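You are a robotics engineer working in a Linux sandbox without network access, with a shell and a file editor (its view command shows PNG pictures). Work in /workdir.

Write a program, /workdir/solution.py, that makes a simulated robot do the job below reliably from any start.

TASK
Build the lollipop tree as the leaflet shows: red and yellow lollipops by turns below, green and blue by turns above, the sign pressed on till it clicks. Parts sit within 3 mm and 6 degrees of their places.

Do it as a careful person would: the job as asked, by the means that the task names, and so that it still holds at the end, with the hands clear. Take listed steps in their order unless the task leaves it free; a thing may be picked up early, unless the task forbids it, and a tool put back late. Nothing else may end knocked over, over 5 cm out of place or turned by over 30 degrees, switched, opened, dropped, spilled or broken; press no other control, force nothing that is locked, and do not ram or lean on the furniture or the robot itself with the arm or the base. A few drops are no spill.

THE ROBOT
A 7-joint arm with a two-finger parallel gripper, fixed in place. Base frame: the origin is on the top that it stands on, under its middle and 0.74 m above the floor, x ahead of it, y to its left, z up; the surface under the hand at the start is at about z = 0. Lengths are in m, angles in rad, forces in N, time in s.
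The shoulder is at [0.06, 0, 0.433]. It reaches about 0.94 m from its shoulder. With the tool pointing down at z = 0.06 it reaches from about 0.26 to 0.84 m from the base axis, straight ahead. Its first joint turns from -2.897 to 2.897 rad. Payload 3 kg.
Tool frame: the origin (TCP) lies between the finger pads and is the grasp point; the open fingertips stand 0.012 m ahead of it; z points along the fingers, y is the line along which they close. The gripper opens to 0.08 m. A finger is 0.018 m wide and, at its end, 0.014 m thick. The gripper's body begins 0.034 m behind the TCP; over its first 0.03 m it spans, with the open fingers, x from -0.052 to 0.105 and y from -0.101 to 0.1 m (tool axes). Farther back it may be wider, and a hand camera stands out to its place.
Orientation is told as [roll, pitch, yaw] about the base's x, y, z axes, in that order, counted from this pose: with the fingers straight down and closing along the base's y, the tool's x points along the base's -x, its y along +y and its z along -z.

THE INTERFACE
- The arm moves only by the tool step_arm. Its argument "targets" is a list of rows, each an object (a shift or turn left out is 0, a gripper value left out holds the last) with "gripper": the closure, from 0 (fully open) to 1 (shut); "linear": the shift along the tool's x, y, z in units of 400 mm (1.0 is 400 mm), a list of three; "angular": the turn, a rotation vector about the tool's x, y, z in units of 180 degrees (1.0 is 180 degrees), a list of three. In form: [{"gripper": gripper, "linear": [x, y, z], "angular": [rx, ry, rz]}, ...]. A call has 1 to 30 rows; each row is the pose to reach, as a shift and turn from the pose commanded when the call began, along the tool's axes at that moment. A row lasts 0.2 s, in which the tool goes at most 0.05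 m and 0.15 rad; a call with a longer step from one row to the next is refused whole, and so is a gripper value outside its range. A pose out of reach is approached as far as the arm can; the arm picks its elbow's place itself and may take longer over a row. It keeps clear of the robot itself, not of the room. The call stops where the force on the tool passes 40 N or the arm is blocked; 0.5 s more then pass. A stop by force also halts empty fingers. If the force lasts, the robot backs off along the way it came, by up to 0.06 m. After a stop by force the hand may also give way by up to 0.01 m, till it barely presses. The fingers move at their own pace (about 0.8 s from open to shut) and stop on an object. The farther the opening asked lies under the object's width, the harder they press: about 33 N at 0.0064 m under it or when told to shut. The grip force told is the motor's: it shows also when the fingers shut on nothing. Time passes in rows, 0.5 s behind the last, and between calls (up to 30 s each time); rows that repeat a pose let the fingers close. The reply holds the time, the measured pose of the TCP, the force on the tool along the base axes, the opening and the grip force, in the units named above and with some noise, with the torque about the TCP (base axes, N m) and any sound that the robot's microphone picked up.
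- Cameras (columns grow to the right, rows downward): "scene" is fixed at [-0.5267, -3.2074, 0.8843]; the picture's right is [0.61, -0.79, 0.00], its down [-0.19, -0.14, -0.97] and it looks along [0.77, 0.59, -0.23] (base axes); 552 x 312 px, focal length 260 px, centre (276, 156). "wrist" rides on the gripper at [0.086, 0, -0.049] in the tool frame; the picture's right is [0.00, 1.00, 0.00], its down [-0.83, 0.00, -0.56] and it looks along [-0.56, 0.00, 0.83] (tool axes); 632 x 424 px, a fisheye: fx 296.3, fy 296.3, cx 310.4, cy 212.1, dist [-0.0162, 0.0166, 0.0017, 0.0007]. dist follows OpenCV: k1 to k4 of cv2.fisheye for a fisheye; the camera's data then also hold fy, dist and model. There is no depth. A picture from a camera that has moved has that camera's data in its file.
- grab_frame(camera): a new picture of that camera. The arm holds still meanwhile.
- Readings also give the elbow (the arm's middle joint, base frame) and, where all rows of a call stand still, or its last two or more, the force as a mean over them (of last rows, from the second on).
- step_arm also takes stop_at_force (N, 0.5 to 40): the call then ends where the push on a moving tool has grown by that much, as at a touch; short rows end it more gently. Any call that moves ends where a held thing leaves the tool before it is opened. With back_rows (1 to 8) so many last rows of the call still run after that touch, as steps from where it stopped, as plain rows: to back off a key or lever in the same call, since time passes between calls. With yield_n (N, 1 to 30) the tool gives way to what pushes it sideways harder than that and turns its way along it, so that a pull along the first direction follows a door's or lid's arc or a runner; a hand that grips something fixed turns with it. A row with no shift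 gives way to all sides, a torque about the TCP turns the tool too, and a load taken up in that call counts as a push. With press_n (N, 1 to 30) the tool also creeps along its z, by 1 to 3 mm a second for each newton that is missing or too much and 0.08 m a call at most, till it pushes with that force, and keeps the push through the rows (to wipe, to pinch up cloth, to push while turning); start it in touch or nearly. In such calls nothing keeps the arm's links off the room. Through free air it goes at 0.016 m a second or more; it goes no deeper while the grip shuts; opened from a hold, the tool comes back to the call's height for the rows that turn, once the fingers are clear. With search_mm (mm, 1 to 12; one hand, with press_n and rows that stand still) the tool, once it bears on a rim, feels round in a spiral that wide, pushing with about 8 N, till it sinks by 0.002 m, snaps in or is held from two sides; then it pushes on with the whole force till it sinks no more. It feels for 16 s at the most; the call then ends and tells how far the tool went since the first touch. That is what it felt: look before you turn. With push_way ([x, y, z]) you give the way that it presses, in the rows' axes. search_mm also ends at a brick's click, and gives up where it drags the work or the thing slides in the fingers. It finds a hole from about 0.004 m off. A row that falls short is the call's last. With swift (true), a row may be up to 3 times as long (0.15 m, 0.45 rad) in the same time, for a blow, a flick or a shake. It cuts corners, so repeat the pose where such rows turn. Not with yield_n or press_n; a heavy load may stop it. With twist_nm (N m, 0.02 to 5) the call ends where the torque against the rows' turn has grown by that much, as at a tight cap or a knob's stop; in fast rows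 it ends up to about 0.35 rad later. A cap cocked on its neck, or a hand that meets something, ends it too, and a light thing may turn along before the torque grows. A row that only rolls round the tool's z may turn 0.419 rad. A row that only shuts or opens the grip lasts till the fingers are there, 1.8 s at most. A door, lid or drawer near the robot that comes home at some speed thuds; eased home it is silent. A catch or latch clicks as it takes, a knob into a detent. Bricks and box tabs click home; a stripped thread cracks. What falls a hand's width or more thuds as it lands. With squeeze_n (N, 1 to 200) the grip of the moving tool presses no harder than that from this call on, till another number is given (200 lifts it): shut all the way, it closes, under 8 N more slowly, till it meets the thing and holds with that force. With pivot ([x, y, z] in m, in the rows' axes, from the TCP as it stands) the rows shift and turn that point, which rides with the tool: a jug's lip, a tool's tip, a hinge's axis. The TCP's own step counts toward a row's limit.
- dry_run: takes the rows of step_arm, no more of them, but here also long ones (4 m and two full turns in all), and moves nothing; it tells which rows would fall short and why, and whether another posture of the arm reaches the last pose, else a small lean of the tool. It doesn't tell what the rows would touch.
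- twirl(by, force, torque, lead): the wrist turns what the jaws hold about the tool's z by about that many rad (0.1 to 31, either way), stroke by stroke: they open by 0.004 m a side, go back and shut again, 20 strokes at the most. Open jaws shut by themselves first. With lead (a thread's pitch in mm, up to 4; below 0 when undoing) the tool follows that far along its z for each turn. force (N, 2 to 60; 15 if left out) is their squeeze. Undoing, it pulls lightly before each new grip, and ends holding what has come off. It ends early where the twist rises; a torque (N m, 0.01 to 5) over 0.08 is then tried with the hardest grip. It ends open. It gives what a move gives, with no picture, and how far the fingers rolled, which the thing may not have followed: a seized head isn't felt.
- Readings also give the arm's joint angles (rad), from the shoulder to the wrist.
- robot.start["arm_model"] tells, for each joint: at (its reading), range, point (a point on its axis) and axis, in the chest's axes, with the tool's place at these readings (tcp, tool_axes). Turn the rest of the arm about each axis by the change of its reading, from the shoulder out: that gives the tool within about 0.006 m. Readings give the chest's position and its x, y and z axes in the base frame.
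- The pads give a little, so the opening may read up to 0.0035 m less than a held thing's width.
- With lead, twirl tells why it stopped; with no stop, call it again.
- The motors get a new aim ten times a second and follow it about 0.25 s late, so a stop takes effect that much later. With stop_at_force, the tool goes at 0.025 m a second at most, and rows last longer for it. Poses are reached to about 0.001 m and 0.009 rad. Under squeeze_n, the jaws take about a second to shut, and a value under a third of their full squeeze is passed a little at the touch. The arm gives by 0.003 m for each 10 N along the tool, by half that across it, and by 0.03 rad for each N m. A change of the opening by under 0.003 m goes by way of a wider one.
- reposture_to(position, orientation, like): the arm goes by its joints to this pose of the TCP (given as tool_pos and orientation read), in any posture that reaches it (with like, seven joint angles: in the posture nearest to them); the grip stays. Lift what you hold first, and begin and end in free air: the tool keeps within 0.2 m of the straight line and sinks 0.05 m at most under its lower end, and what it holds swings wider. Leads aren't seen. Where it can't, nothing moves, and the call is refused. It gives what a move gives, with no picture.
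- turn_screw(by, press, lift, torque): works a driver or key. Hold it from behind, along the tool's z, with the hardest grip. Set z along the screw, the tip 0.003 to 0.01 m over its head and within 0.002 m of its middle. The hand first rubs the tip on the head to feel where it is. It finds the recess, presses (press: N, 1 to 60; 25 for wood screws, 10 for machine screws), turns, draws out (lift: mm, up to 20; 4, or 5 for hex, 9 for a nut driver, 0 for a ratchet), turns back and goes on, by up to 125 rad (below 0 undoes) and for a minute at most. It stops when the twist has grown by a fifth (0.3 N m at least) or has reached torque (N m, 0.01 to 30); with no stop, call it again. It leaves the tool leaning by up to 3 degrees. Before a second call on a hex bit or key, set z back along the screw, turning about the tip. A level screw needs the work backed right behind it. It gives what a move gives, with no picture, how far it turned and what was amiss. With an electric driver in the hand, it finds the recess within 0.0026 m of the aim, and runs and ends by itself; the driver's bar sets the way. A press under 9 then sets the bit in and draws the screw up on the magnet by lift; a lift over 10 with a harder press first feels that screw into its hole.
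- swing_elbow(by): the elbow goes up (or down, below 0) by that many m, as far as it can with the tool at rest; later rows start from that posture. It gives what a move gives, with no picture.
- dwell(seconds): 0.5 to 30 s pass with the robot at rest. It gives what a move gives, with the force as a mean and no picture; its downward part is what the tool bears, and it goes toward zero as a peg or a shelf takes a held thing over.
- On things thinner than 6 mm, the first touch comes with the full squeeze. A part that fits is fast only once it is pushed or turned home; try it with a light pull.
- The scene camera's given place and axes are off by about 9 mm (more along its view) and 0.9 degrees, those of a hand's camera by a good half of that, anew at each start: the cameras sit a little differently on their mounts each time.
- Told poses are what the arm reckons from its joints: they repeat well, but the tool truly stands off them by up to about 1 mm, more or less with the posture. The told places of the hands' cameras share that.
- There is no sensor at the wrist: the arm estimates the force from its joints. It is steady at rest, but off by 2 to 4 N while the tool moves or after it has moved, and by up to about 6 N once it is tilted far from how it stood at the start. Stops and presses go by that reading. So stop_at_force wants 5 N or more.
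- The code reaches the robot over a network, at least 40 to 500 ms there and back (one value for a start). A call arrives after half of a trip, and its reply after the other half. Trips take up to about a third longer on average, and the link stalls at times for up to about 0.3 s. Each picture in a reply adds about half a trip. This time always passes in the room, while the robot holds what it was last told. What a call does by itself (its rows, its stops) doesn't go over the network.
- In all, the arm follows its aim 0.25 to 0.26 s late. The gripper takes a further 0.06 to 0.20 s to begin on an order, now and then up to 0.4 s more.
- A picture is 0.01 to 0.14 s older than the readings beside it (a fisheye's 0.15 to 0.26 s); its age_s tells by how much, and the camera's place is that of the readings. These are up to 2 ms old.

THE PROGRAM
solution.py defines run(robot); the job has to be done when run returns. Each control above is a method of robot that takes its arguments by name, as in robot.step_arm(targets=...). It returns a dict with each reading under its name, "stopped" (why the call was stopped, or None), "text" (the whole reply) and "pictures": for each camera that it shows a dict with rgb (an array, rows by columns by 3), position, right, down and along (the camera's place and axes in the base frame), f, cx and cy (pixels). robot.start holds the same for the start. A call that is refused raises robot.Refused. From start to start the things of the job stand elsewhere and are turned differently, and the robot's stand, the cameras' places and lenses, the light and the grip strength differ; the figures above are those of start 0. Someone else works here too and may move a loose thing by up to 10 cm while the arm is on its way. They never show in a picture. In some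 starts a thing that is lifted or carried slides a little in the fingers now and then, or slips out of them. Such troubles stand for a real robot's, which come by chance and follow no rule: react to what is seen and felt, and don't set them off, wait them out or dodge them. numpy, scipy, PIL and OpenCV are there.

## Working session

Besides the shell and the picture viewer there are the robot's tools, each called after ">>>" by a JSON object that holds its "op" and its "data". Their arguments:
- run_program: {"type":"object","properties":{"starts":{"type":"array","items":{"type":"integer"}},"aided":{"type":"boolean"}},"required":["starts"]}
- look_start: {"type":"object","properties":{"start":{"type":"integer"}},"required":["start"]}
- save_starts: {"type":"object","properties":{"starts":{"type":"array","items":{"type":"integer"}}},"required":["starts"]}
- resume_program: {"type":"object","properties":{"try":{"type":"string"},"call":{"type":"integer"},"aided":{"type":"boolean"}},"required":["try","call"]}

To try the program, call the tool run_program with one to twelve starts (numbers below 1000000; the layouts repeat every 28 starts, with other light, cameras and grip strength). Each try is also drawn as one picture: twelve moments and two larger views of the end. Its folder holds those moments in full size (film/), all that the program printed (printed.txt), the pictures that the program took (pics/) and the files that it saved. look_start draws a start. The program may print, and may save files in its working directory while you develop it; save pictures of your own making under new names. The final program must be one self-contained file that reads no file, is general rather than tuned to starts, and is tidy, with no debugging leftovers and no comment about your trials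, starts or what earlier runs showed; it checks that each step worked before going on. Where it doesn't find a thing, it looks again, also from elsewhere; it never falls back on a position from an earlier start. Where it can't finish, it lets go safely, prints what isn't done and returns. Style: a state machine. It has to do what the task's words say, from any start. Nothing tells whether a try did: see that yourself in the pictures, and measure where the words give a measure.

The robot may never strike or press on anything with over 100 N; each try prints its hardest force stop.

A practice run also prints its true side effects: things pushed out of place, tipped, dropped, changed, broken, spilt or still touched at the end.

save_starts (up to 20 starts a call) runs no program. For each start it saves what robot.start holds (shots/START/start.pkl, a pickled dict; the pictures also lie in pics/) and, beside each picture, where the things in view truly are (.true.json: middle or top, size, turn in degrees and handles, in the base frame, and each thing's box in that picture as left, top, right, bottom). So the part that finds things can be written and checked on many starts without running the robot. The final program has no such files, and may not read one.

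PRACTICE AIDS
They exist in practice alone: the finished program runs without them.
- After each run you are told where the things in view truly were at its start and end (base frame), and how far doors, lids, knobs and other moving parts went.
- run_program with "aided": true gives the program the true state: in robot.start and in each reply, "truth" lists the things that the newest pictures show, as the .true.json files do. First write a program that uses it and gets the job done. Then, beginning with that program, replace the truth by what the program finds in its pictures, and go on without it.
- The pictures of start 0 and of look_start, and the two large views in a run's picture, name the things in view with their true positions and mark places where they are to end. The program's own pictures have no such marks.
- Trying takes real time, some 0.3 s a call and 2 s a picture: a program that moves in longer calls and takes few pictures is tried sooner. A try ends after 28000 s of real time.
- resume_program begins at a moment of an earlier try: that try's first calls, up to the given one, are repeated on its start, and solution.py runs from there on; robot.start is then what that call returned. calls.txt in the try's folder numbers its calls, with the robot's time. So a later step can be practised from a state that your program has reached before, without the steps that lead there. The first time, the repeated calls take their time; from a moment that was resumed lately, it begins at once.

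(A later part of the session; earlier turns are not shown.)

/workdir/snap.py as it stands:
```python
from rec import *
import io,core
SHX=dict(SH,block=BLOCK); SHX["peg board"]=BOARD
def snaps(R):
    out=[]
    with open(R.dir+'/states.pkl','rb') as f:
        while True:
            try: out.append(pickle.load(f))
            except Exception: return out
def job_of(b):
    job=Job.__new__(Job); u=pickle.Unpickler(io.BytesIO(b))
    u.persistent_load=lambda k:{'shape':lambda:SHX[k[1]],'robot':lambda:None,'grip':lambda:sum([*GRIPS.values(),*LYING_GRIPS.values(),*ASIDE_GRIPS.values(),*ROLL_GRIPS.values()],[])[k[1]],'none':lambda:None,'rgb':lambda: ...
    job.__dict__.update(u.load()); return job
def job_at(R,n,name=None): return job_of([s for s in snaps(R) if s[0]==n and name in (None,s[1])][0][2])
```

```bash
cd /workdir && python3 t_rep.py 026s14 | cut -c1-250; python3 t_rep.py 026s20 | cut -c1-330
```

```text
[32] stock 16 [] TRUE []
[32] large tier [721.9, -273.7, -0.0]  ( 2.27 (0.0 0.0)) 0.0
[43] grasp SETBACK The large tier was not lifted. |
[82] stock 16 [] TRUE []
[82] large tier [722.4, -273.9, 0.0]  ( 1.75 (0.0 0.0)) 0.0
[108] ok
[108] spacer [426.1, 150.8, 12.0]  ( 2.97 (0.25 0.0)) 0.01
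[135] ok
[135] small tier [478.3, 9.7, 0.0]  ( 0.7 (0.0 0.0)) 0.04
[149] carry DROP small tier [479.0, 9.4, 176.2] 0
[149] carry SETBACK The way to the tree was cut short. | the held thing left the tool
[188] stock 14 [] TRUE []
[188] small tier [474.8, 9.0, 0.0]  ( 0.7 (0.0 0.0)) 0.04
[214] ok
[214] sign [380.4, 204.1, 12.0]  ( 3.14 (0.25 0.0)) 0.32
[242] ok
[242] yellow lollipop [548.3, -490.4, 89.0] (large tier 6.0) ( 4.36 (-0.2 0.0)) 0.33
[257] carry DROP yellow lollipop [549.0, -491.5, 244.5] 0
[257] carry SETBACK The way to the tree was cut short. | the held thing left the tool
[297] stock 12 ['yel[471, -422, 17]t112'] TRUE ['lollipop[457, -450, 28]t112']
[297] yellow lollipop [558.3, -382.3, 89.0] (large tier 6.0) ( 1.22 (-0.2 0.0)) 0.34
[332] ok
[332] red lollipop [594.5, -471.7, 89.0] (large tier 5.0) ( 5.59 (-0.2 0.0)) 0.32
[361] ok
[361] yellow lollipop [324.9, -56.0, 89.0] (large tier 4.0) ( 3.32 (-0.2 0.0)) 1.62
[372] grasp DROP yellow lollipop [326.3, -55.8, 180.9] 0
[372] grasp SETBACK The yellow lollipop was not lifted. | the held thing left the tool
[406] stock 10 ['yel[306, -44, 110]t16', 'yel[471, -422, 17]t111'] TRUE ['lollipop[315, -48, 74]t18', 'lollipop[457, -450, 28]t112']
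[406] yellow lollipop [305.8, -43.6, 109.8] (large tier 4.0) ( 3.14 (-0.3 0.0)) 1.63
[446] ok
[446] red lollipop [530.9, -445.1, 89.0] (large tier 7.0) ( 4.36 (-0.2 0.0)) 0.33
[480] ok
[480] red lollipop [356.8, -14.5, 89.0] (large tier 3.0) ( 0.0 (-0.38 0.0)) 0.5
[490] grasp DROP red lollipop [358.2, -14.8, 165.7] 0
[490] grasp SETBACK The red lollipop was not lifted. | the held thing left the tool
[522] stock 8 ['yel[471, -421, 18]t110'] TRUE ['lollipop[457, -450, 28]t112']
[522] red lollipop [359.8, -13.3, 89.0] (large tier 3.0) ( 3.14 (0.4 0.0)) 0.43
[532] grasp DROP red lollipop [358.6, -14.1, 148.4] 0
[532] grasp SETBACK The red lollipop was not lifted. | the held thing left the tool
[565] stock 8 ['yel[471, -421, 19]t109'] TRUE ['lollipop[457, -450, 28]t112']
[565] red lollipop [355.9, -17.8, 89.0] (large tier 3.0) ( 5.76 (-0.38 0.0)) 0.58
[577] gauge DROP red lollipop [367.2, -19.0, 199.7] 3
[577] gauge SETBACK The part has left the fingers. | the held thing left the tool
[615] stock 8 ['red[320, -28, 47]t75', 'yel[471, -422, 18]t110'] TRUE ['lollipop[355, -33, 37]t75', 'lollipop[457, -450, 28]t112']
[615] red lollipop [320.4, -28.4, 47.1] aside ( 4.89 (1.55 0.0)) 0.51
[615] approach SETBACK The hand did not get through. | stopped in row 4: the force on the tool changed by as much as was aske
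[653] stock 8 ['red[320, -28, 47]t76', 'yel[471, -421, 18]t110'] TRUE ['lollipop[355, -33, 37]t75', 'lollipop[457, -450, 28]t112']
[653] red lollipop [320.4, -27.9, 46.8] aside ( 1.57 (-1.85 0.0)) 0.86
[653] approach SETBACK The hand did not get through. | stopped in row 4: the force on the tool changed by as much as was aske
[689] stock 8 ['red[321, -28, 48]t75', 'yel[471, -421, 18]t110'] TRUE ['lollipop[355, -33, 37]t75', 'lollipop[457, -450, 28]t112']
[689] red lollipop [247.5, 3.3, 89.0] (large tier 3.0) ( 3.32 (0.0 0.15)) 2.64
[703] carry DROP red lollipop [601.4, 26.2, 215.7] 4
[703] carry SETBACK The way to the tree was cut short. | the held thing left the tool
[743] stock 8 ['red[321, -29, 48]t76', 'red[420, -180, 15]t82', 'yel[471, -422, 17]t110'] TRUE ['lollipop[355, -33, 37]t75', 'lollipop[401, -152, 10]t81', 'lollipop[457, -450, 28]t112']
[743] red lollipop [419.6, -179.7, 15.2] aside ( 4.71 (1.3 0.0)) 2.87
[755] lay_down
[799] stock 8 ['red[320, -28, 47]t76', 'red[465, -4, 17]t81', 'yel[471, -422, 18]t110'] TRUE ['lollipop[492, 17, 10]t81', 'lollipop[355, -33, 37]t75', 'lollipop[457, -450, 28]t112']
[799] red lollipop [464.6, -4.3, 17.3] (large tier 3.0) ( 4.89 (1.2 0.3)) 1.56
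[834] ok
[834] yellow lollipop [316.5, 13.1, 89.0] (large tier 0.0) ( 3.32 (0.3 0.0)) 1.62
[859] plant SETBACK The stick did not meet the bottom of its socket. | stopped in row 7: the force on the tool changed by 
[897] ok
[897] red lollipop [320.2, -28.1, 46.7] aside ( 1.57 (-1.85 0.0)) 0.45
[911] lay_down
[954] stock 6 ['red[371, -260, 18]t80', 'yel[471, -422, 16]t112'] TRUE ['lollipop[366, -293, 10]t81', 'lollipop[457, -450, 28]t112']
[954] red lollipop [370.6, -259.8, 17.8] aside ( 4.71 (1.3 0.35)) 0.27
[967] lay_down
[1010] stock 5 ['red[467, -4, 17]t81'] TRUE ['lollipop[503, -2, 10]t81', 'lollipop[457, -450, 28]t112']
[1010] red lollipop [467.3, -3.6, 16.7] aside ( 1.57 (-1.3 -0.35)) 0.31
[32] stock 16 [] TRUE []
[32] large tier [723.1, -276.2, -0.0]  ( 4.71 (0.0 0.0)) 0.0
[46] carry SETBACK The way to the tree was cut short. | the held thing left the tool; the commanded pose is now the measu
[74] stock 16 [] TRUE []
[74] large tier [682.2, -251.1, 0.0]  ( 5.06 (0.0 0.0)) 0.0
[104] ok
[104] spacer [388.8, 133.0, 12.0]  ( 3.32 (0.25 0.0)) 0.0
[129] ok
[129] small tier [520.9, 22.3, 0.0]  ( 4.01 (0.0 0.0)) 0.04
[156] ok
[156] sign [323.5, 160.9, 12.0]  ( 3.14 (0.45 0.0)) 0.31
[181] ok
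[181] yellow lollipop [644.7, -511.6, 89.0] (large tier 7.0) ( 5.24 (0.0 0.0)) 0.32
[196] carry DROP yellow lollipop [686.4, -361.1, 545.9] 2
[196] carry SETBACK The way to the tree was cut short. | the held thing left the tool
[235] stock 11 [] TRUE ['lollipop[1397, -1171, -730]t81']
[235] yellow lollipop [560.2, -442.7, 89.0] (large tier 7.0) ( 5.24 (0.0 0.0)) 0.32
[268] ok
[268] red lollipop [654.0, -461.3, 89.0] (large tier 6.0) ( 0.52 (-0.3 0.0)) 0.33
[279] grasp DROP red lollipop [653.2, -461.6, 117.0] 0
[279] grasp SETBACK The red lollipop was not lifted. |
[320] stock 10 [] TRUE []
[320] red lollipop [651.1, -463.0, 89.0] (large tier 6.0) ( 0.0 (-0.2 0.0)) 0.32
[333] gauge DROP red lollipop [662.4, -368.0, 195.0] 1
[333] gauge SETBACK The part has left the fingers. | the held thing left the tool
[373] stock 10 ['red[488, -354, 17]t81'] TRUE ['lollipop[457, -367, 10]t81']
[373] red lollipop [488.3, -354.0, 16.8] (large tier 0.0) ( 4.71 (1.0 0.3)) 1.07
[407] ok
[407] red lollipop [596.6, -501.1, 89.0] (large tier 6.0) ( 5.24 (-0.2 0.0)) 0.32
[436] ok
[436] yellow lollipop [374.7, -15.0, 89.0] (large tier 5.0) ( 6.11 (-0.2 -0.15)) 1.35
[469] ok
[469] yellow lollipop [370.6, -82.4, 89.0] (large tier 1.0) ( 6.11 (0.3 0.0)) 1.85
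[480] grasp DROP yellow lollipop [371.9, -81.6, 199.4] 0
[480] grasp SETBACK The yellow lollipop was not lifted. | the held thing left the tool
[520] stock 7 [] TRUE []
[520] yellow lollipop [371.0, -82.6, 89.0] (large tier 1.0) ( 2.97 (-0.3 0.0)) 1.87
[520] approach SETBACK The yellow lollipop is not where it was. |
[566] stock 7 [] TRUE []
[566] yellow lollipop [370.9, -82.7, 89.0] (large tier 1.0) ( 2.97 (-0.3 0.0)) 2.95
[566] approach SETBACK The yellow lollipop is not where it was. |
[612] stock 7 [] TRUE []
[612] yellow lollipop [371.0, -82.5, 89.0] (large tier 1.0) ( 2.97 (-0.3 -0.15)) 4.14
[612] approach SETBACK The yellow lollipop is not where it was. |
[658] stock 6 [] TRUE []
[658] red lollipop [408.4, -47.9, 89.0] (large tier 4.0) ( 2.44 (-0.38 0.0)) 1.11
[673] carry DROP red lollipop [450.3, -19.6, 331.7] 2
[673] carry SETBACK The way to the tree was cut short. | the held thing left the tool
[714] stock 6 ['red[365, -30, 47]t75'] TRUE ['lollipop[398, -29, 38]t76']
[714] red lollipop [306.3, -12.1, 89.0] (large tier 4.0) ( 3.14 (0.3 0.0)) 2.06
[724] grasp DROP red lollipop [324.8, -12.8, 193.5] 0
[724] grasp SETBACK The red lollipop was not lifted. | the held thing left the tool
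[757] stock 5 ['red[368, -49, 47]t76'] TRUE ['lollipop[399, -39, 38]t77', 'lollipop[827, 416, -730]t81']
[757] blue lollipop [336.2, -44.6, 89.0] aside ( 5.06 (0.3 0.0)) 1.31
[770] lay_down
[821] stock 6 ['blu[809, -393, 17]t80', 'red[368, -50, 47]t77'] TRUE ['lollipop[827, 416, -730]t81', 'lollipop[1397, -1171, -730]t81', 'lollipop[843, -386, 10]t81', 'lollipop[400, -39, 38]t77']
[821] red lollipop [386.4, -52.0, 89.0] (large tier 4.0) ( 2.79 (-0.3 0.0)) 1.53
[821] approach SETBACK The red lollipop is not where it was. |
[866] stock 6 ['red[368, -50, 47]t77', 'blu[809, -392, 18]t81'] TRUE ['lollipop[400, -39, 38]t77', 'lollipop[827, 416, -730]t81', 'lollipop[843, -386, 10]t81']
[866] red lollipop [385.1, -51.9, 89.0] (large tier 4.0) ( 5.76 (0.3 -0.15)) 1.8
[866] approach SETBACK The red lollipop is not where it was. |
[908] stock 5 ['red[368, -49, 47]t76', 'blu[809, -390, 21]t117'] TRUE ['lollipop[400, -39, 38]t77', 'lollipop[843, -386, 10]t81', 'lollipop[827, 416, -730]t81']
[908] green lollipop [343.2, 21.4, 89.0] aside ( 0.52 (-1.0 0.0)) 0.12
[920] lay_down
[964] stock 5 ['blu[810, -392, 17]t80', 'red[369, -50, 49]t74', 'gre[707, -280, 19]t80'] TRUE ['lollipop[714, -314, 10]t81', 'lollipop[843, -386, 10]t81', 'lollipop[400, -39, 38]t77', 'lollipop[827, 416, -730]t81']
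[964] red lollipop [369.0, -49.7, 49.2] aside ( 1.4 (-1.0 -0.7)) 1.67
[964] approach SETBACK The hand did not get through. | stopped in row 6: the force on the tool changed by as much as was aske
[1000] stock 5 ['gre[707, -281, 17]t80', 'red[368, -49, 47]t76', 'blu[810, -392, 17]t81'] TRUE ['lollipop[400, -39, 38]t77', 'lollipop[827, 416, -730]t81', 'lollipop[714, -314, 10]t81', 'lollipop[843, -386, 10]t81']
[1000] red lollipop [368.2, -49.1, 46.6] aside ( 1.4 (-1.0 -0.7)) 2.54
[1000] approach SETBACK The hand did not get through. | stopped in row 6: the force on the tool changed by as much as was aske
[1036] stock 5 ['blu[810, -392, 17]t81', 'red[368, -49, 46]t76', 'gre[707, -281, 18]t79'] TRUE ['lollipop[400, -39, 38]t77', 'lollipop[827, 416, -730]t81', 'lollipop[714, -314, 10]t81', 'lollipop[843, -386, 10]t81']
[1036] red lollipop [368.2, -49.2, 46.2] aside ( 1.4 (-1.0 -0.7)) 3.55
[1036] approach SETBACK The hand did not get through. | stopped in row 6: the force on the tool changed by as much as was aske
[1072] stock 5 ['blu[810, -392, 17]t81', 'red[369, -49, 46]t76', 'gre[707, -281, 18]t79'] TRUE ['lollipop[400, -39, 38]t77', 'lollipop[827, 416, -730]t81', 'lollipop[714, -314, 10]t81', 'lollipop[843, -386, 10]t81']
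[1072] red lollipop [368.7, -49.4, 46.3] aside ( 1.4 (-1.0 -0.7)) 4.57
[1072] approach SETBACK The hand did not get through. | stopped in row 6: the force on the tool changed by as much as was aske
[1108] stock 5 ['blu[811, -393, 16]t81', 'red[370, -50, 45]t77', 'gre[707, -281, 16]t80'] TRUE ['lollipop[401, -39, 38]t77', 'lollipop[827, 416, -730]t81', 'lollipop[714, -314, 10]t81', 'lollipop[843, -386, 10]t81']
[1108] red lollipop [369.9, -50.1, 45.3] aside ( 1.4 (-1.0 -0.7)) 5.66
[1108] approach SETBACK The hand did not get through. | stopped in row 6: the force on the tool changed by as much as was aske
[1144] stock 5 ['gre[707, -280, 18]t80', 'red[370, -50, 46]t76', 'blu[810, -392, 17]t81'] TRUE ['lollipop[401, -39, 38]t77', 'lollipop[827, 416, -730]t81', 'lollipop[714, -314, 10]t81', 'lollipop[843, -386, 10]t81']
[1144] red lollipop [369.5, -49.9, 46.3] aside ( 1.4 (-1.0 -0.7)) 6.69
[1144] approach SETBACK The hand did not get through. | stopped in row 5: the force on the tool changed by as much as was aske
[1180] stock 5 ['gre[707, -281, 18]t80', 'blu[812, -395, 14]t82', 'red[370, -50, 46]t76'] TRUE ['lollipop[401, -39, 38]t77', 'lollipop[827, 416, -730]t81', 'lollipop[714, -314, 10]t81', 'lollipop[843, -386, 10]t81']
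[1180] red lollipop [369.6, -50.2, 46.3] aside ( 1.4 (-1.0 -0.7)) 7.7
[1180] approach SETBACK The hand did not get through. | stopped in row 5: the force on the tool changed by as much as was aske
[1216] stock 5 ['blu[809, -393, 16]t81', 'gre[707, -281, 18]t80', 'red[369, -50, 46]t76'] TRUE ['lollipop[401, -39, 38]t77', 'lollipop[827, 416, -730]t81', 'lollipop[714, -314, 10]t81', 'lollipop[843, -386, 10]t81']
[1216] red lollipop [369.5, -50.3, 46.3] aside ( 1.4 (-1.0 -0.7)) 8.71
[1216] approach SETBACK The hand did not get through. | stopped in row 5: the force on the tool changed by as much as was aske
[1252] stock 5 ['gre[707, -280, 18]t80', 'red[370, -50, 46]t77', 'blu[810, -396, 13]t84'] TRUE ['lollipop[401, -39, 38]t77', 'lollipop[827, 416, -730]t81', 'lollipop[714, -314, 10]t81', 'lollipop[843, -386, 10]t81']
[1252] red lollipop [369.8, -50.0, 45.9] aside ( 1.4 (-1.0 -0.7)) 9.71
[1252] approach SETBACK The hand did not get through. | stopped in row 5: the force on the tool changed by as much as was aske
[1288] stock 5 ['red[370, -50, 46]t76', 'gre[710, -283, 12]t79'] TRUE ['lollipop[401, -39, 38]t77', 'lollipop[827, 416, -730]t81', 'lollipop[714, -314, 10]t81', 'lollipop[843, -386, 10]t81']
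[1288] red lollipop [387.1, -51.0, 89.0] (large tier 4.0) ( 5.24 (0.4 0.0)) 1.36
[1288] approach SETBACK The red lollipop is not where it was. |
[1330] stock 5 ['gre[707, -281, 17]t80', 'red[370, -50, 46]t76', 'blu[810, -393, 16]t81'] TRUE ['lollipop[401, -39, 38]t77', 'lollipop[714, -314, 10]t81', 'lollipop[843, -386, 10]t81', 'lollipop[827, 416, -730]t81']
[1330] red lollipop [369.9, -50.2, 46.5] aside ( 1.4 (-1.0 -0.7)) 10.72
[1330] approach SETBACK The hand did not get through. | stopped in row 5: the force on the tool changed by as much as was aske
[1366] stock 5 ['gre[707, -281, 19]t80', 'red[370, -50, 46]t77', 'blu[810, -392, 18]t80'] TRUE ['lollipop[401, -39, 38]t77', 'lollipop[827, 416, -730]t81', 'lollipop[714, -314, 10]t81', 'lollipop[843, -386, 10]t81']
[1366] red lollipop [369.6, -50.1, 46.3] aside ( 1.4 (-1.0 -0.7)) 11.69
[1366] approach SETBACK The hand did not get through. | stopped in row 5: the force on the tool changed by as much as was aske
[1402] stock 5 ['blu[809, -392, 17]t81', 'gre[708, -281, 16]t80', 'red[369, -50, 47]t76'] TRUE ['lollipop[401, -39, 38]t77', 'lollipop[827, 416, -730]t81', 'lollipop[714, -314, 10]t81', 'lollipop[843, -386, 10]t81']
[1402] red lollipop [369.5, -50.2, 46.5] aside ( 1.4 (-1.0 -0.7)) 12.71
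[1402] approach SETBACK The hand did not get through. | stopped in row 5: the force on the tool changed by as much as was aske
[1438] stock 5 ['gre[707, -281, 18]t80', 'red[370, -50, 46]t77', 'blu[807, -396, 15]t86'] TRUE ['lollipop[401, -39, 38]t77', 'lollipop[827, 416, -730]t81', 'lollipop[714, -314, 10]t81', 'lollipop[843, -386, 10]t81']
[1438] red lollipop [369.8, -50.1, 45.8] aside ( 1.4 (-1.0 -0.7)) 13.73
[1438] approach SETBACK The hand did not get through. | stopped in row 5: the force on the tool changed by as much as was aske
[1446] finish
```

```bash
cd /workdir && python3 t_rep.py 026s3 | cut -c1-250; python3 t_rep.py 026s27 | cut -c1-200
```

```text
[32] stock 16 [] TRUE []
[32] large tier [749.0, -264.9, -0.0]  ( 2.79 (0.0 0.0)) 0.0
[59] ok
[59] spacer [397.9, 156.3, 12.0]  ( 2.97 (0.25 0.0)) 0.02
[86] ok
[86] small tier [439.4, 30.1, 0.0]  ( 2.44 (0.0 0.0)) 0.12
[100] carry SETBACK The way to the tree was cut short. | the held thing left the tool; the commanded pose is now the measu
[130] stock 14 [] TRUE []
[130] small tier [472.0, -3.5, 0.0]  ( 5.41 (0.0 0.0)) 0.04
[143] carry DROP small tier [472.5, -5.7, 163.0] 1
[143] carry SETBACK The way to the tree was cut short. | the held thing left the tool
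[183] stock 14 [] TRUE []
[183] small tier [470.9, -5.4, 0.0]  ( 5.41 (0.0 0.0)) 0.04
[196] carry DROP small tier [471.6, -7.5, 189.3] 0
[196] carry SETBACK The way to the tree was cut short. | the held thing left the tool
[236] stock 14 [] TRUE []
[236] small tier [473.8, -6.9, 0.0]  ( 5.41 (0.0 0.0)) 0.04
[262] ok
[262] sign [352.8, 211.4, 12.0]  ( 3.14 (0.25 0.0)) 0.32
[286] ok
[286] red lollipop [670.2, -445.8, 89.0] (large tier 6.0) ( 1.92 (0.0 0.0)) 0.32
[322] ok
[322] yellow lollipop [647.3, -491.0, 89.0] (large tier 7.0) ( 2.44 (-0.2 0.0)) 0.32
[337] carry DROP yellow lollipop [603.8, -399.7, 281.4] 4
[337] carry SETBACK The way to the tree was cut short. | the held thing left the tool
[377] stock 11 ['yel[485, -394, 16]t81'] TRUE ['lollipop[455, -409, 10]t81']
[377] yellow lollipop [485.0, -394.2, 15.8] (large tier 7.0) ( 4.36 (1.0 0.3)) 3.54
[407] ok
[407] yellow lollipop [587.5, -400.8, 89.0] (large tier 5.0) ( 1.92 (-0.2 0.0)) 0.33
[449] ok
[449] red lollipop [605.9, -467.0, 89.0] (large tier 0.0) ( 1.92 (0.0 0.0)) 0.32
[463] gauge DROP red lollipop [604.1, -468.8, 220.6] 1
[463] gauge SETBACK The part has left the fingers. | the held thing left the tool
[503] stock 9 ['red[618, -444, 105]t19'] TRUE ['lollipop[613, -455, 73]t19']
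[503] red lollipop [618.1, -444.0, 104.7] (large tier 0.0) ( 3.14 (0.0 0.0)) 0.32
[509] replan
[510] red lollipop [621.0, -441.1, 99.6] (large tier 0.0) ( 0.87 (0.0 0.0)) 0.32
[520] replan
[521] red lollipop [617.8, -444.4, 106.4] (large tier 0.0) ( 4.19 (-0.2 0.0)) 0.32
[528] replan
[529] red lollipop [613.8, -451.3, 94.5] (large tier 0.0) ( 0.7 (0.0 0.0)) 0.34
[538] replan
[539] red lollipop [618.3, -443.4, 105.9] (large tier 0.0) ( 4.19 (-0.2 0.0)) 0.33
[546] replan
[547] red lollipop [612.9, -453.3, 94.9] (large tier 0.0) ( 0.7 (0.2 0.0)) 0.33
[547] approach SETBACK The red lollipop is not where it was. |
[591] stock 9 ['red[618, -444, 105]t22'] TRUE ['lollipop[613, -455, 73]t19']
[591] red lollipop [618.0, -444.2, 105.0] (large tier 0.0) ( 0.0 (0.2 0.0)) 0.34
[603] gauge SETBACK The red lollipop is not clearly seen in the fingers. |
[625] gauge SETBACK The red lollipop is not clearly seen in the fingers. |
[677] stock 8 [] TRUE ['lollipop[419, -59, 160]t22', 'lollipop[560, -73, 450]t21', 'lollipop[462, -145, 450]t24', 'lollipop[533, -243, 451]t25', 'lollipop[632, -174, 451]t25', 'lollipop[567, -151, 371]t28', 'lollipop[555, -176, 370]t27', 'lollipop[52
[677] gauge SETBACK The red lollipop is not clearly seen in the fingers. |
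[706] gauge SETBACK The red lollipop is not clearly seen in the fingers. |
[732] lay_down
[776] stock 9 ['red[817, -338, 17]t81'] TRUE ['lollipop[837, -311, 10]t81']
[776] red lollipop [817.3, -338.3, 16.9] (large tier 0.0) ( 4.89 (0.8 0.3)) 2.45
[810] ok
[810] red lollipop [267.3, -95.9, 89.0] (large tier 4.0) ( 2.62 (0.6 0.0)) 0.74
[839] plant SETBACK The stick did not meet the bottom of its socket. | stopped in row 9: the force on the tool changed by 
[869] ok
[869] yellow lollipop [218.4, -112.2, 89.0] (large tier 1.0) ( 2.62 (0.6 0.0)) 1.12
[886] carry DROP yellow lollipop [404.8, -239.5, 249.4] 0
[886] carry SETBACK The way to the tree was cut short. | the held thing left the tool
[925] stock 6 [] TRUE ['lollipop[390, -327, 10]t81']
[925] yellow lollipop [251.8, -50.8, 89.0] (large tier 1.0) ( 2.62 (0.6 0.0)) 1.17
[935] grasp SETBACK The yellow lollipop was not lifted. | stopped in row 1: the held thing left the tool; the commanded po
[966] stock 7 ['yel[400, -299, 2]t96'] TRUE ['lollipop[390, -327, 10]t81']
[966] yellow lollipop [251.1, -48.7, 89.0] (large tier 1.0) ( 2.79 (0.0 0.15)) 2.93
[1002] ok
[1002] blue lollipop [203.1, -65.4, 89.0] aside ( 5.76 (-1.0 0.0)) 0.15
[1015] lay_down
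[1059] stock 5 ['blu[425, 12, 18]t79'] TRUE ['lollipop[390, -327, 10]t81', 'lollipop[450, -12, 10]t81']
[1059] green lollipop [237.4, -4.4, 89.0] aside ( 0.0 (-1.0 0.0)) 0.11
[1071] lay_down
[1119] stock 6 ['yel[404, -295, 17]t81', 'blu[426, 13, 16]t79', 'gre[361, -155, 15]t80'] TRUE ['lollipop[390, -327, 10]t81', 'lollipop[394, -155, 10]t81', 'lollipop[450, -12, 10]t81']
[1119] yellow lollipop [404.1, -294.9, 16.9] aside ( 4.71 (1.3 -0.35)) 0.24
[1119] approach SETBACK The yellow lollipop is not where it was. |
[1166] stock 6 ['yel[404, -296, 16]t81', 'blu[425, 12, 17]t81', 'gre[360, -154, 15]t82'] TRUE ['lollipop[390, -327, 10]t81', 'lollipop[394, -155, 10]t81', 'lollipop[450, -12, 10]t81']
[1166] yellow lollipop [404.2, -295.6, 16.2] aside ( 1.57 (-1.55 0.0)) 0.41
[1178] lay_down
[1222] stock 6 ['blu[425, 12, 17]t81', 'yel[713, -249, 16]t80', 'gre[359, -154, 15]t82'] TRUE ['lollipop[745, -261, 10]t81', 'lollipop[394, -155, 10]t81', 'lollipop[450, -12, 10]t81']
[1222] yellow lollipop [713.1, -249.2, 16.0] aside ( 1.57 (-1.55 0.0)) 0.11
[1234] lay_down
[1277] stock 6 ['blu[425, 12, 17]t81', 'yel[489, -344, 17]t80', 'gre[360, -154, 16]t81'] TRUE ['lollipop[506, -374, 10]t81', 'lollipop[394, -155, 10]t81', 'lollipop[450, -12, 10]t81']
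[1277] yellow lollipop [488.8, -344.0, 16.8] aside ( 1.57 (-1.55 0.0)) 0.11
[1289] lay_down
[1330] stock 6 ['yel[394, -278, 17]t81', 'blu[426, 12, 17]t79', 'gre[361, -155, 16]t80'] TRUE ['lollipop[428, -280, 10]t81', 'lollipop[394, -155, 10]t81', 'lollipop[450, -12, 10]t81']
[1330] yellow lollipop [393.6, -278.5, 16.6] aside ( 1.75 (-1.55 0.0)) 0.88
[1342] lay_down
[1386] stock 6 ['blu[425, 13, 14]t85', 'yel[714, -245, 16]t80', 'gre[359, -154, 15]t83'] TRUE ['lollipop[745, -258, 10]t81', 'lollipop[394, -155, 10]t81', 'lollipop[450, -12, 10]t81']
[1386] yellow lollipop [713.8, -245.1, 16.3] aside ( 1.57 (-1.55 0.0)) 0.11
[1398] lay_down
[1441] stock 6 ['yel[487, -346, 17]t80', 'blu[426, 13, 16]t80', 'gre[360, -154, 16]t81'] TRUE ['lollipop[505, -375, 10]t81', 'lollipop[394, -155, 10]t81', 'lollipop[450, -12, 10]t81']
[1441] yellow lollipop [487.0, -345.6, 17.1] (large tier 3.0) ( 4.36 (0.8 0.3)) 3.11
[1447] replan
[1448] yellow lollipop [486.2, -341.9, 6.0] aside ( 1.57 (-1.55 0.0)) 0.79
[33] stock 16 [] TRUE []
[33] large tier [292.6, -37.5, -0.0]  ( 5.59 (-0.35 0.0)) 0.6
[62] ok
[62] spacer [871.3, 27.9, 12.0]  ( 0.0 (0.25 0.0)) 0.01
[76] carry DROP spacer [807.2, 45.8, 195.7] 4
[76] carry SETBACK The way to the tree was cut short. | the held thing left the tool
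[115] stock 15 ['spa[660, -11, 11]t90'] TRUE ['spacer[669, -30, 10]t90']
[115] spacer [659.8, -11.2, 10.9] aside ( 4.89 (1.55 0.0)) 1.33
[127] lay_down
[171] stock 15 ['spa[375, -40, 10]t91'] TRUE ['spacer[397, -40, 10]t90']
[171] spacer [374.8, -39.7, 10.1] aside ( 4.71 (1.55 0.0)) 1.23
[183] lay_down
[219] stock 15 ['spa[353, -10, 9]t90'] TRUE ['spacer[332, -2, 10]t90']
[219] spacer [352.7, -10.2, 9.5] aside ( 4.71 (1.55 0.0)) 1.53
[232] lay_down
[280] stock 15 ['spa[663, 10, 10]t89'] TRUE ['spacer[652, 29, 10]t90']
[280] spacer [663.1, 9.7, 10.3] aside ( 1.57 (-1.55 0.0)) 0.84
[280] approach SETBACK The spacer is not where it was. |
[327] stock 15 ['spa[641, 48, 10]t90'] TRUE ['spacer[652, 29, 10]t90']
[327] spacer [641.2, 47.7, 10.3]  ( 4.71 (0.9 0.0)) 1.08
[347] thread SETBACK The spacer did not go onto the pole. | stopped in row 6: the force on the tool changed by as much as w
[375] stock 14 [] TRUE ['spacer[504, 70, 254]t173', 'spacer[490, 156, 467]t117', 'spacer[418, 55, 467]t116', 'spacer[517, -19, 467]t116', 'spacer[594, 78, 467]t116', 'spacer[530, 71, 385]t133', 'space
[383] thread SETBACK The spacer did not go onto the pole. | stopped in row 5: the force on the tool changed by as much as w
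[394] thread SETBACK The spacer did not go onto the pole. | stopped in row 6: the force on the tool changed by as much as w
[405] thread SETBACK The spacer did not go onto the pole. | stopped in row 5: the force on the tool changed by as much as w
[433] stock 14 [] TRUE ['spacer[506, 70, 255]t172', 'spacer[490, 156, 467]t117', 'spacer[418, 54, 467]t116', 'spacer[517, -20, 466]t116', 'spacer[593, 78, 466]t116', 'spacer[529, 71, 385]t134', 'space
[443] thread SETBACK The spacer did not go onto the pole. | stopped in row 5: the force on the tool changed by as much as w
[453] thread SETBACK The spacer did not go onto the pole. | stopped in row 5: the force on the tool changed by as much as w
[462] thread SETBACK The spacer did not go onto the pole. | stopped in row 7: the force on the tool changed by as much as w
[464] lay_down
[506] stock 15 ['spa[415, -29, 10]t90'] TRUE ['spacer[394, -36, 10]t90']
[506] spacer [415.3, -28.6, 10.2]  ( 4.71 (0.8 0.0)) 2.37
[523] align SETBACK The spacer has slid in the fingers. |
[538] thread SETBACK The spacer did not go onto the pole. | stopped in row 5: the force on the tool changed by as much as w
[566] stock 14 [] TRUE ['spacer[504, 70, 254]t163', 'spacer[490, 157, 464]t121', 'spacer[416, 54, 464]t121', 'spacer[517, -22, 465]t121', 'spacer[595, 79, 465]t121', 'spacer[531, 71, 382]t138', 'space
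[582] thread SETBACK The spacer did not go onto the pole. | stopped in row 5: the force on the tool changed by as much as w
[591] thread SETBACK The spacer did not go onto the pole. | stopped in row 6: the force on the tool changed by as much as w
[600] thread SETBACK The spacer did not go onto the pole. | stopped in row 5: the force on the tool changed by as much as w
[628] stock 14 [] TRUE ['spacer[506, 69, 255]t159', 'spacer[490, 158, 465]t121', 'spacer[416, 54, 464]t121', 'spacer[517, -22, 464]t121', 'spacer[595, 78, 465]t121', 'spacer[531, 71, 382]t138', 'space
[636] thread SETBACK The spacer did not go onto the pole. | stopped in row 5: the force on the tool changed by as much as w
[645] thread SETBACK The spacer did not go onto the pole. | stopped in row 6: the force on the tool changed by as much as w
[654] thread SETBACK The spacer did not go onto the pole. | stopped in row 5: the force on the tool changed by as much as w
[656] lay_down
[698] stock 15 ['spa[416, -20, 11]t91'] TRUE ['spacer[399, -33, 10]t90']
[698] spacer [416.2, -20.0, 10.9]  ( 4.71 (0.8 0.0)) 1.81
[725] check SETBACK The spacer is not seen in its place. |
[754] stock 14 [] TRUE ['spacer[506, 68, 96]t180']
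[754] small tier [742.3, -46.0, 0.0]  ( 3.84 (0.0 0.0)) 0.04
[768] carry SETBACK The way to the tree was cut short. | the held thing left the tool; the commanded pose is now the measu
[769] finish
```

```bash
cd /workdir && ls && wc -l src/* && cat build.sh mk.sh
```

```text
allplan.sh
build.sh
core.py
data
dev.py
ed.py
exp_drop.py
exp_head.py
geomfit.py
harness.py
lay.py
lib0.py
lib1.py
mk.sh
mkheld.py
mkworld.py
pics
rec.py
runs
shots
show.py
snap.py
solution.py
src
src_bak_ctx
start0
t_a.py
t_b.py
t_cal.py
t_d2.py
t_d3.py
t_d4.py
t_d5.py
t_d6.py
t_d7.py
t_d8.py
t_d9.py
t_diag.py
t_dims.py
t_find.py
t_g.py
t_g2.py
t_g3.py
t_g4.py
t_gauge.py
t_gauge2.py
t_held.py
t_lol.py
t_plan.py
t_rep.py
t_s4.py
t_seek.py
t_slips.py
t_stock.py
t_t.py
t_tab.py
t_v.py
t_wood.py
t_x.py
tmp
tools_montage.py
worlds
     9 src/00_head.py
    88 src/10_geometry.py
    77 src/20_kinematics.py
   196 src/25_shapes.py
    98 src/26_kit.py
    35 src/27_hand.py
   102 src/30_camera.py
   182 src/35_fit.py
   169 src/40_find.py
   142 src/45_tree.py
    96 src/50_arm.py
   165 src/55_plan.py
   147 src/57_grips.py
   195 src/60_bench.py
   368 src/70_job.py
  2069 total
#!/bin/bash
cd /workdir
python3 - <<'PY'
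import glob
open('core.py','w').write('\n\n'.join(open(f).read() for f in sorted(glob.glob('src/*.py'))))
PY
#!/bin/bash
# mk.sh [run call [state]] ; EXP=file adds an experiment(job)
cd /workdir; ./build.sh; cat core.py harness.py $EXP > solution.py
if [ -n "$1" ]; then echo "_RESUME = ('$1', $2${3:+, '$3'})" >> solution.py; fi
python3 -c "import solution"
```

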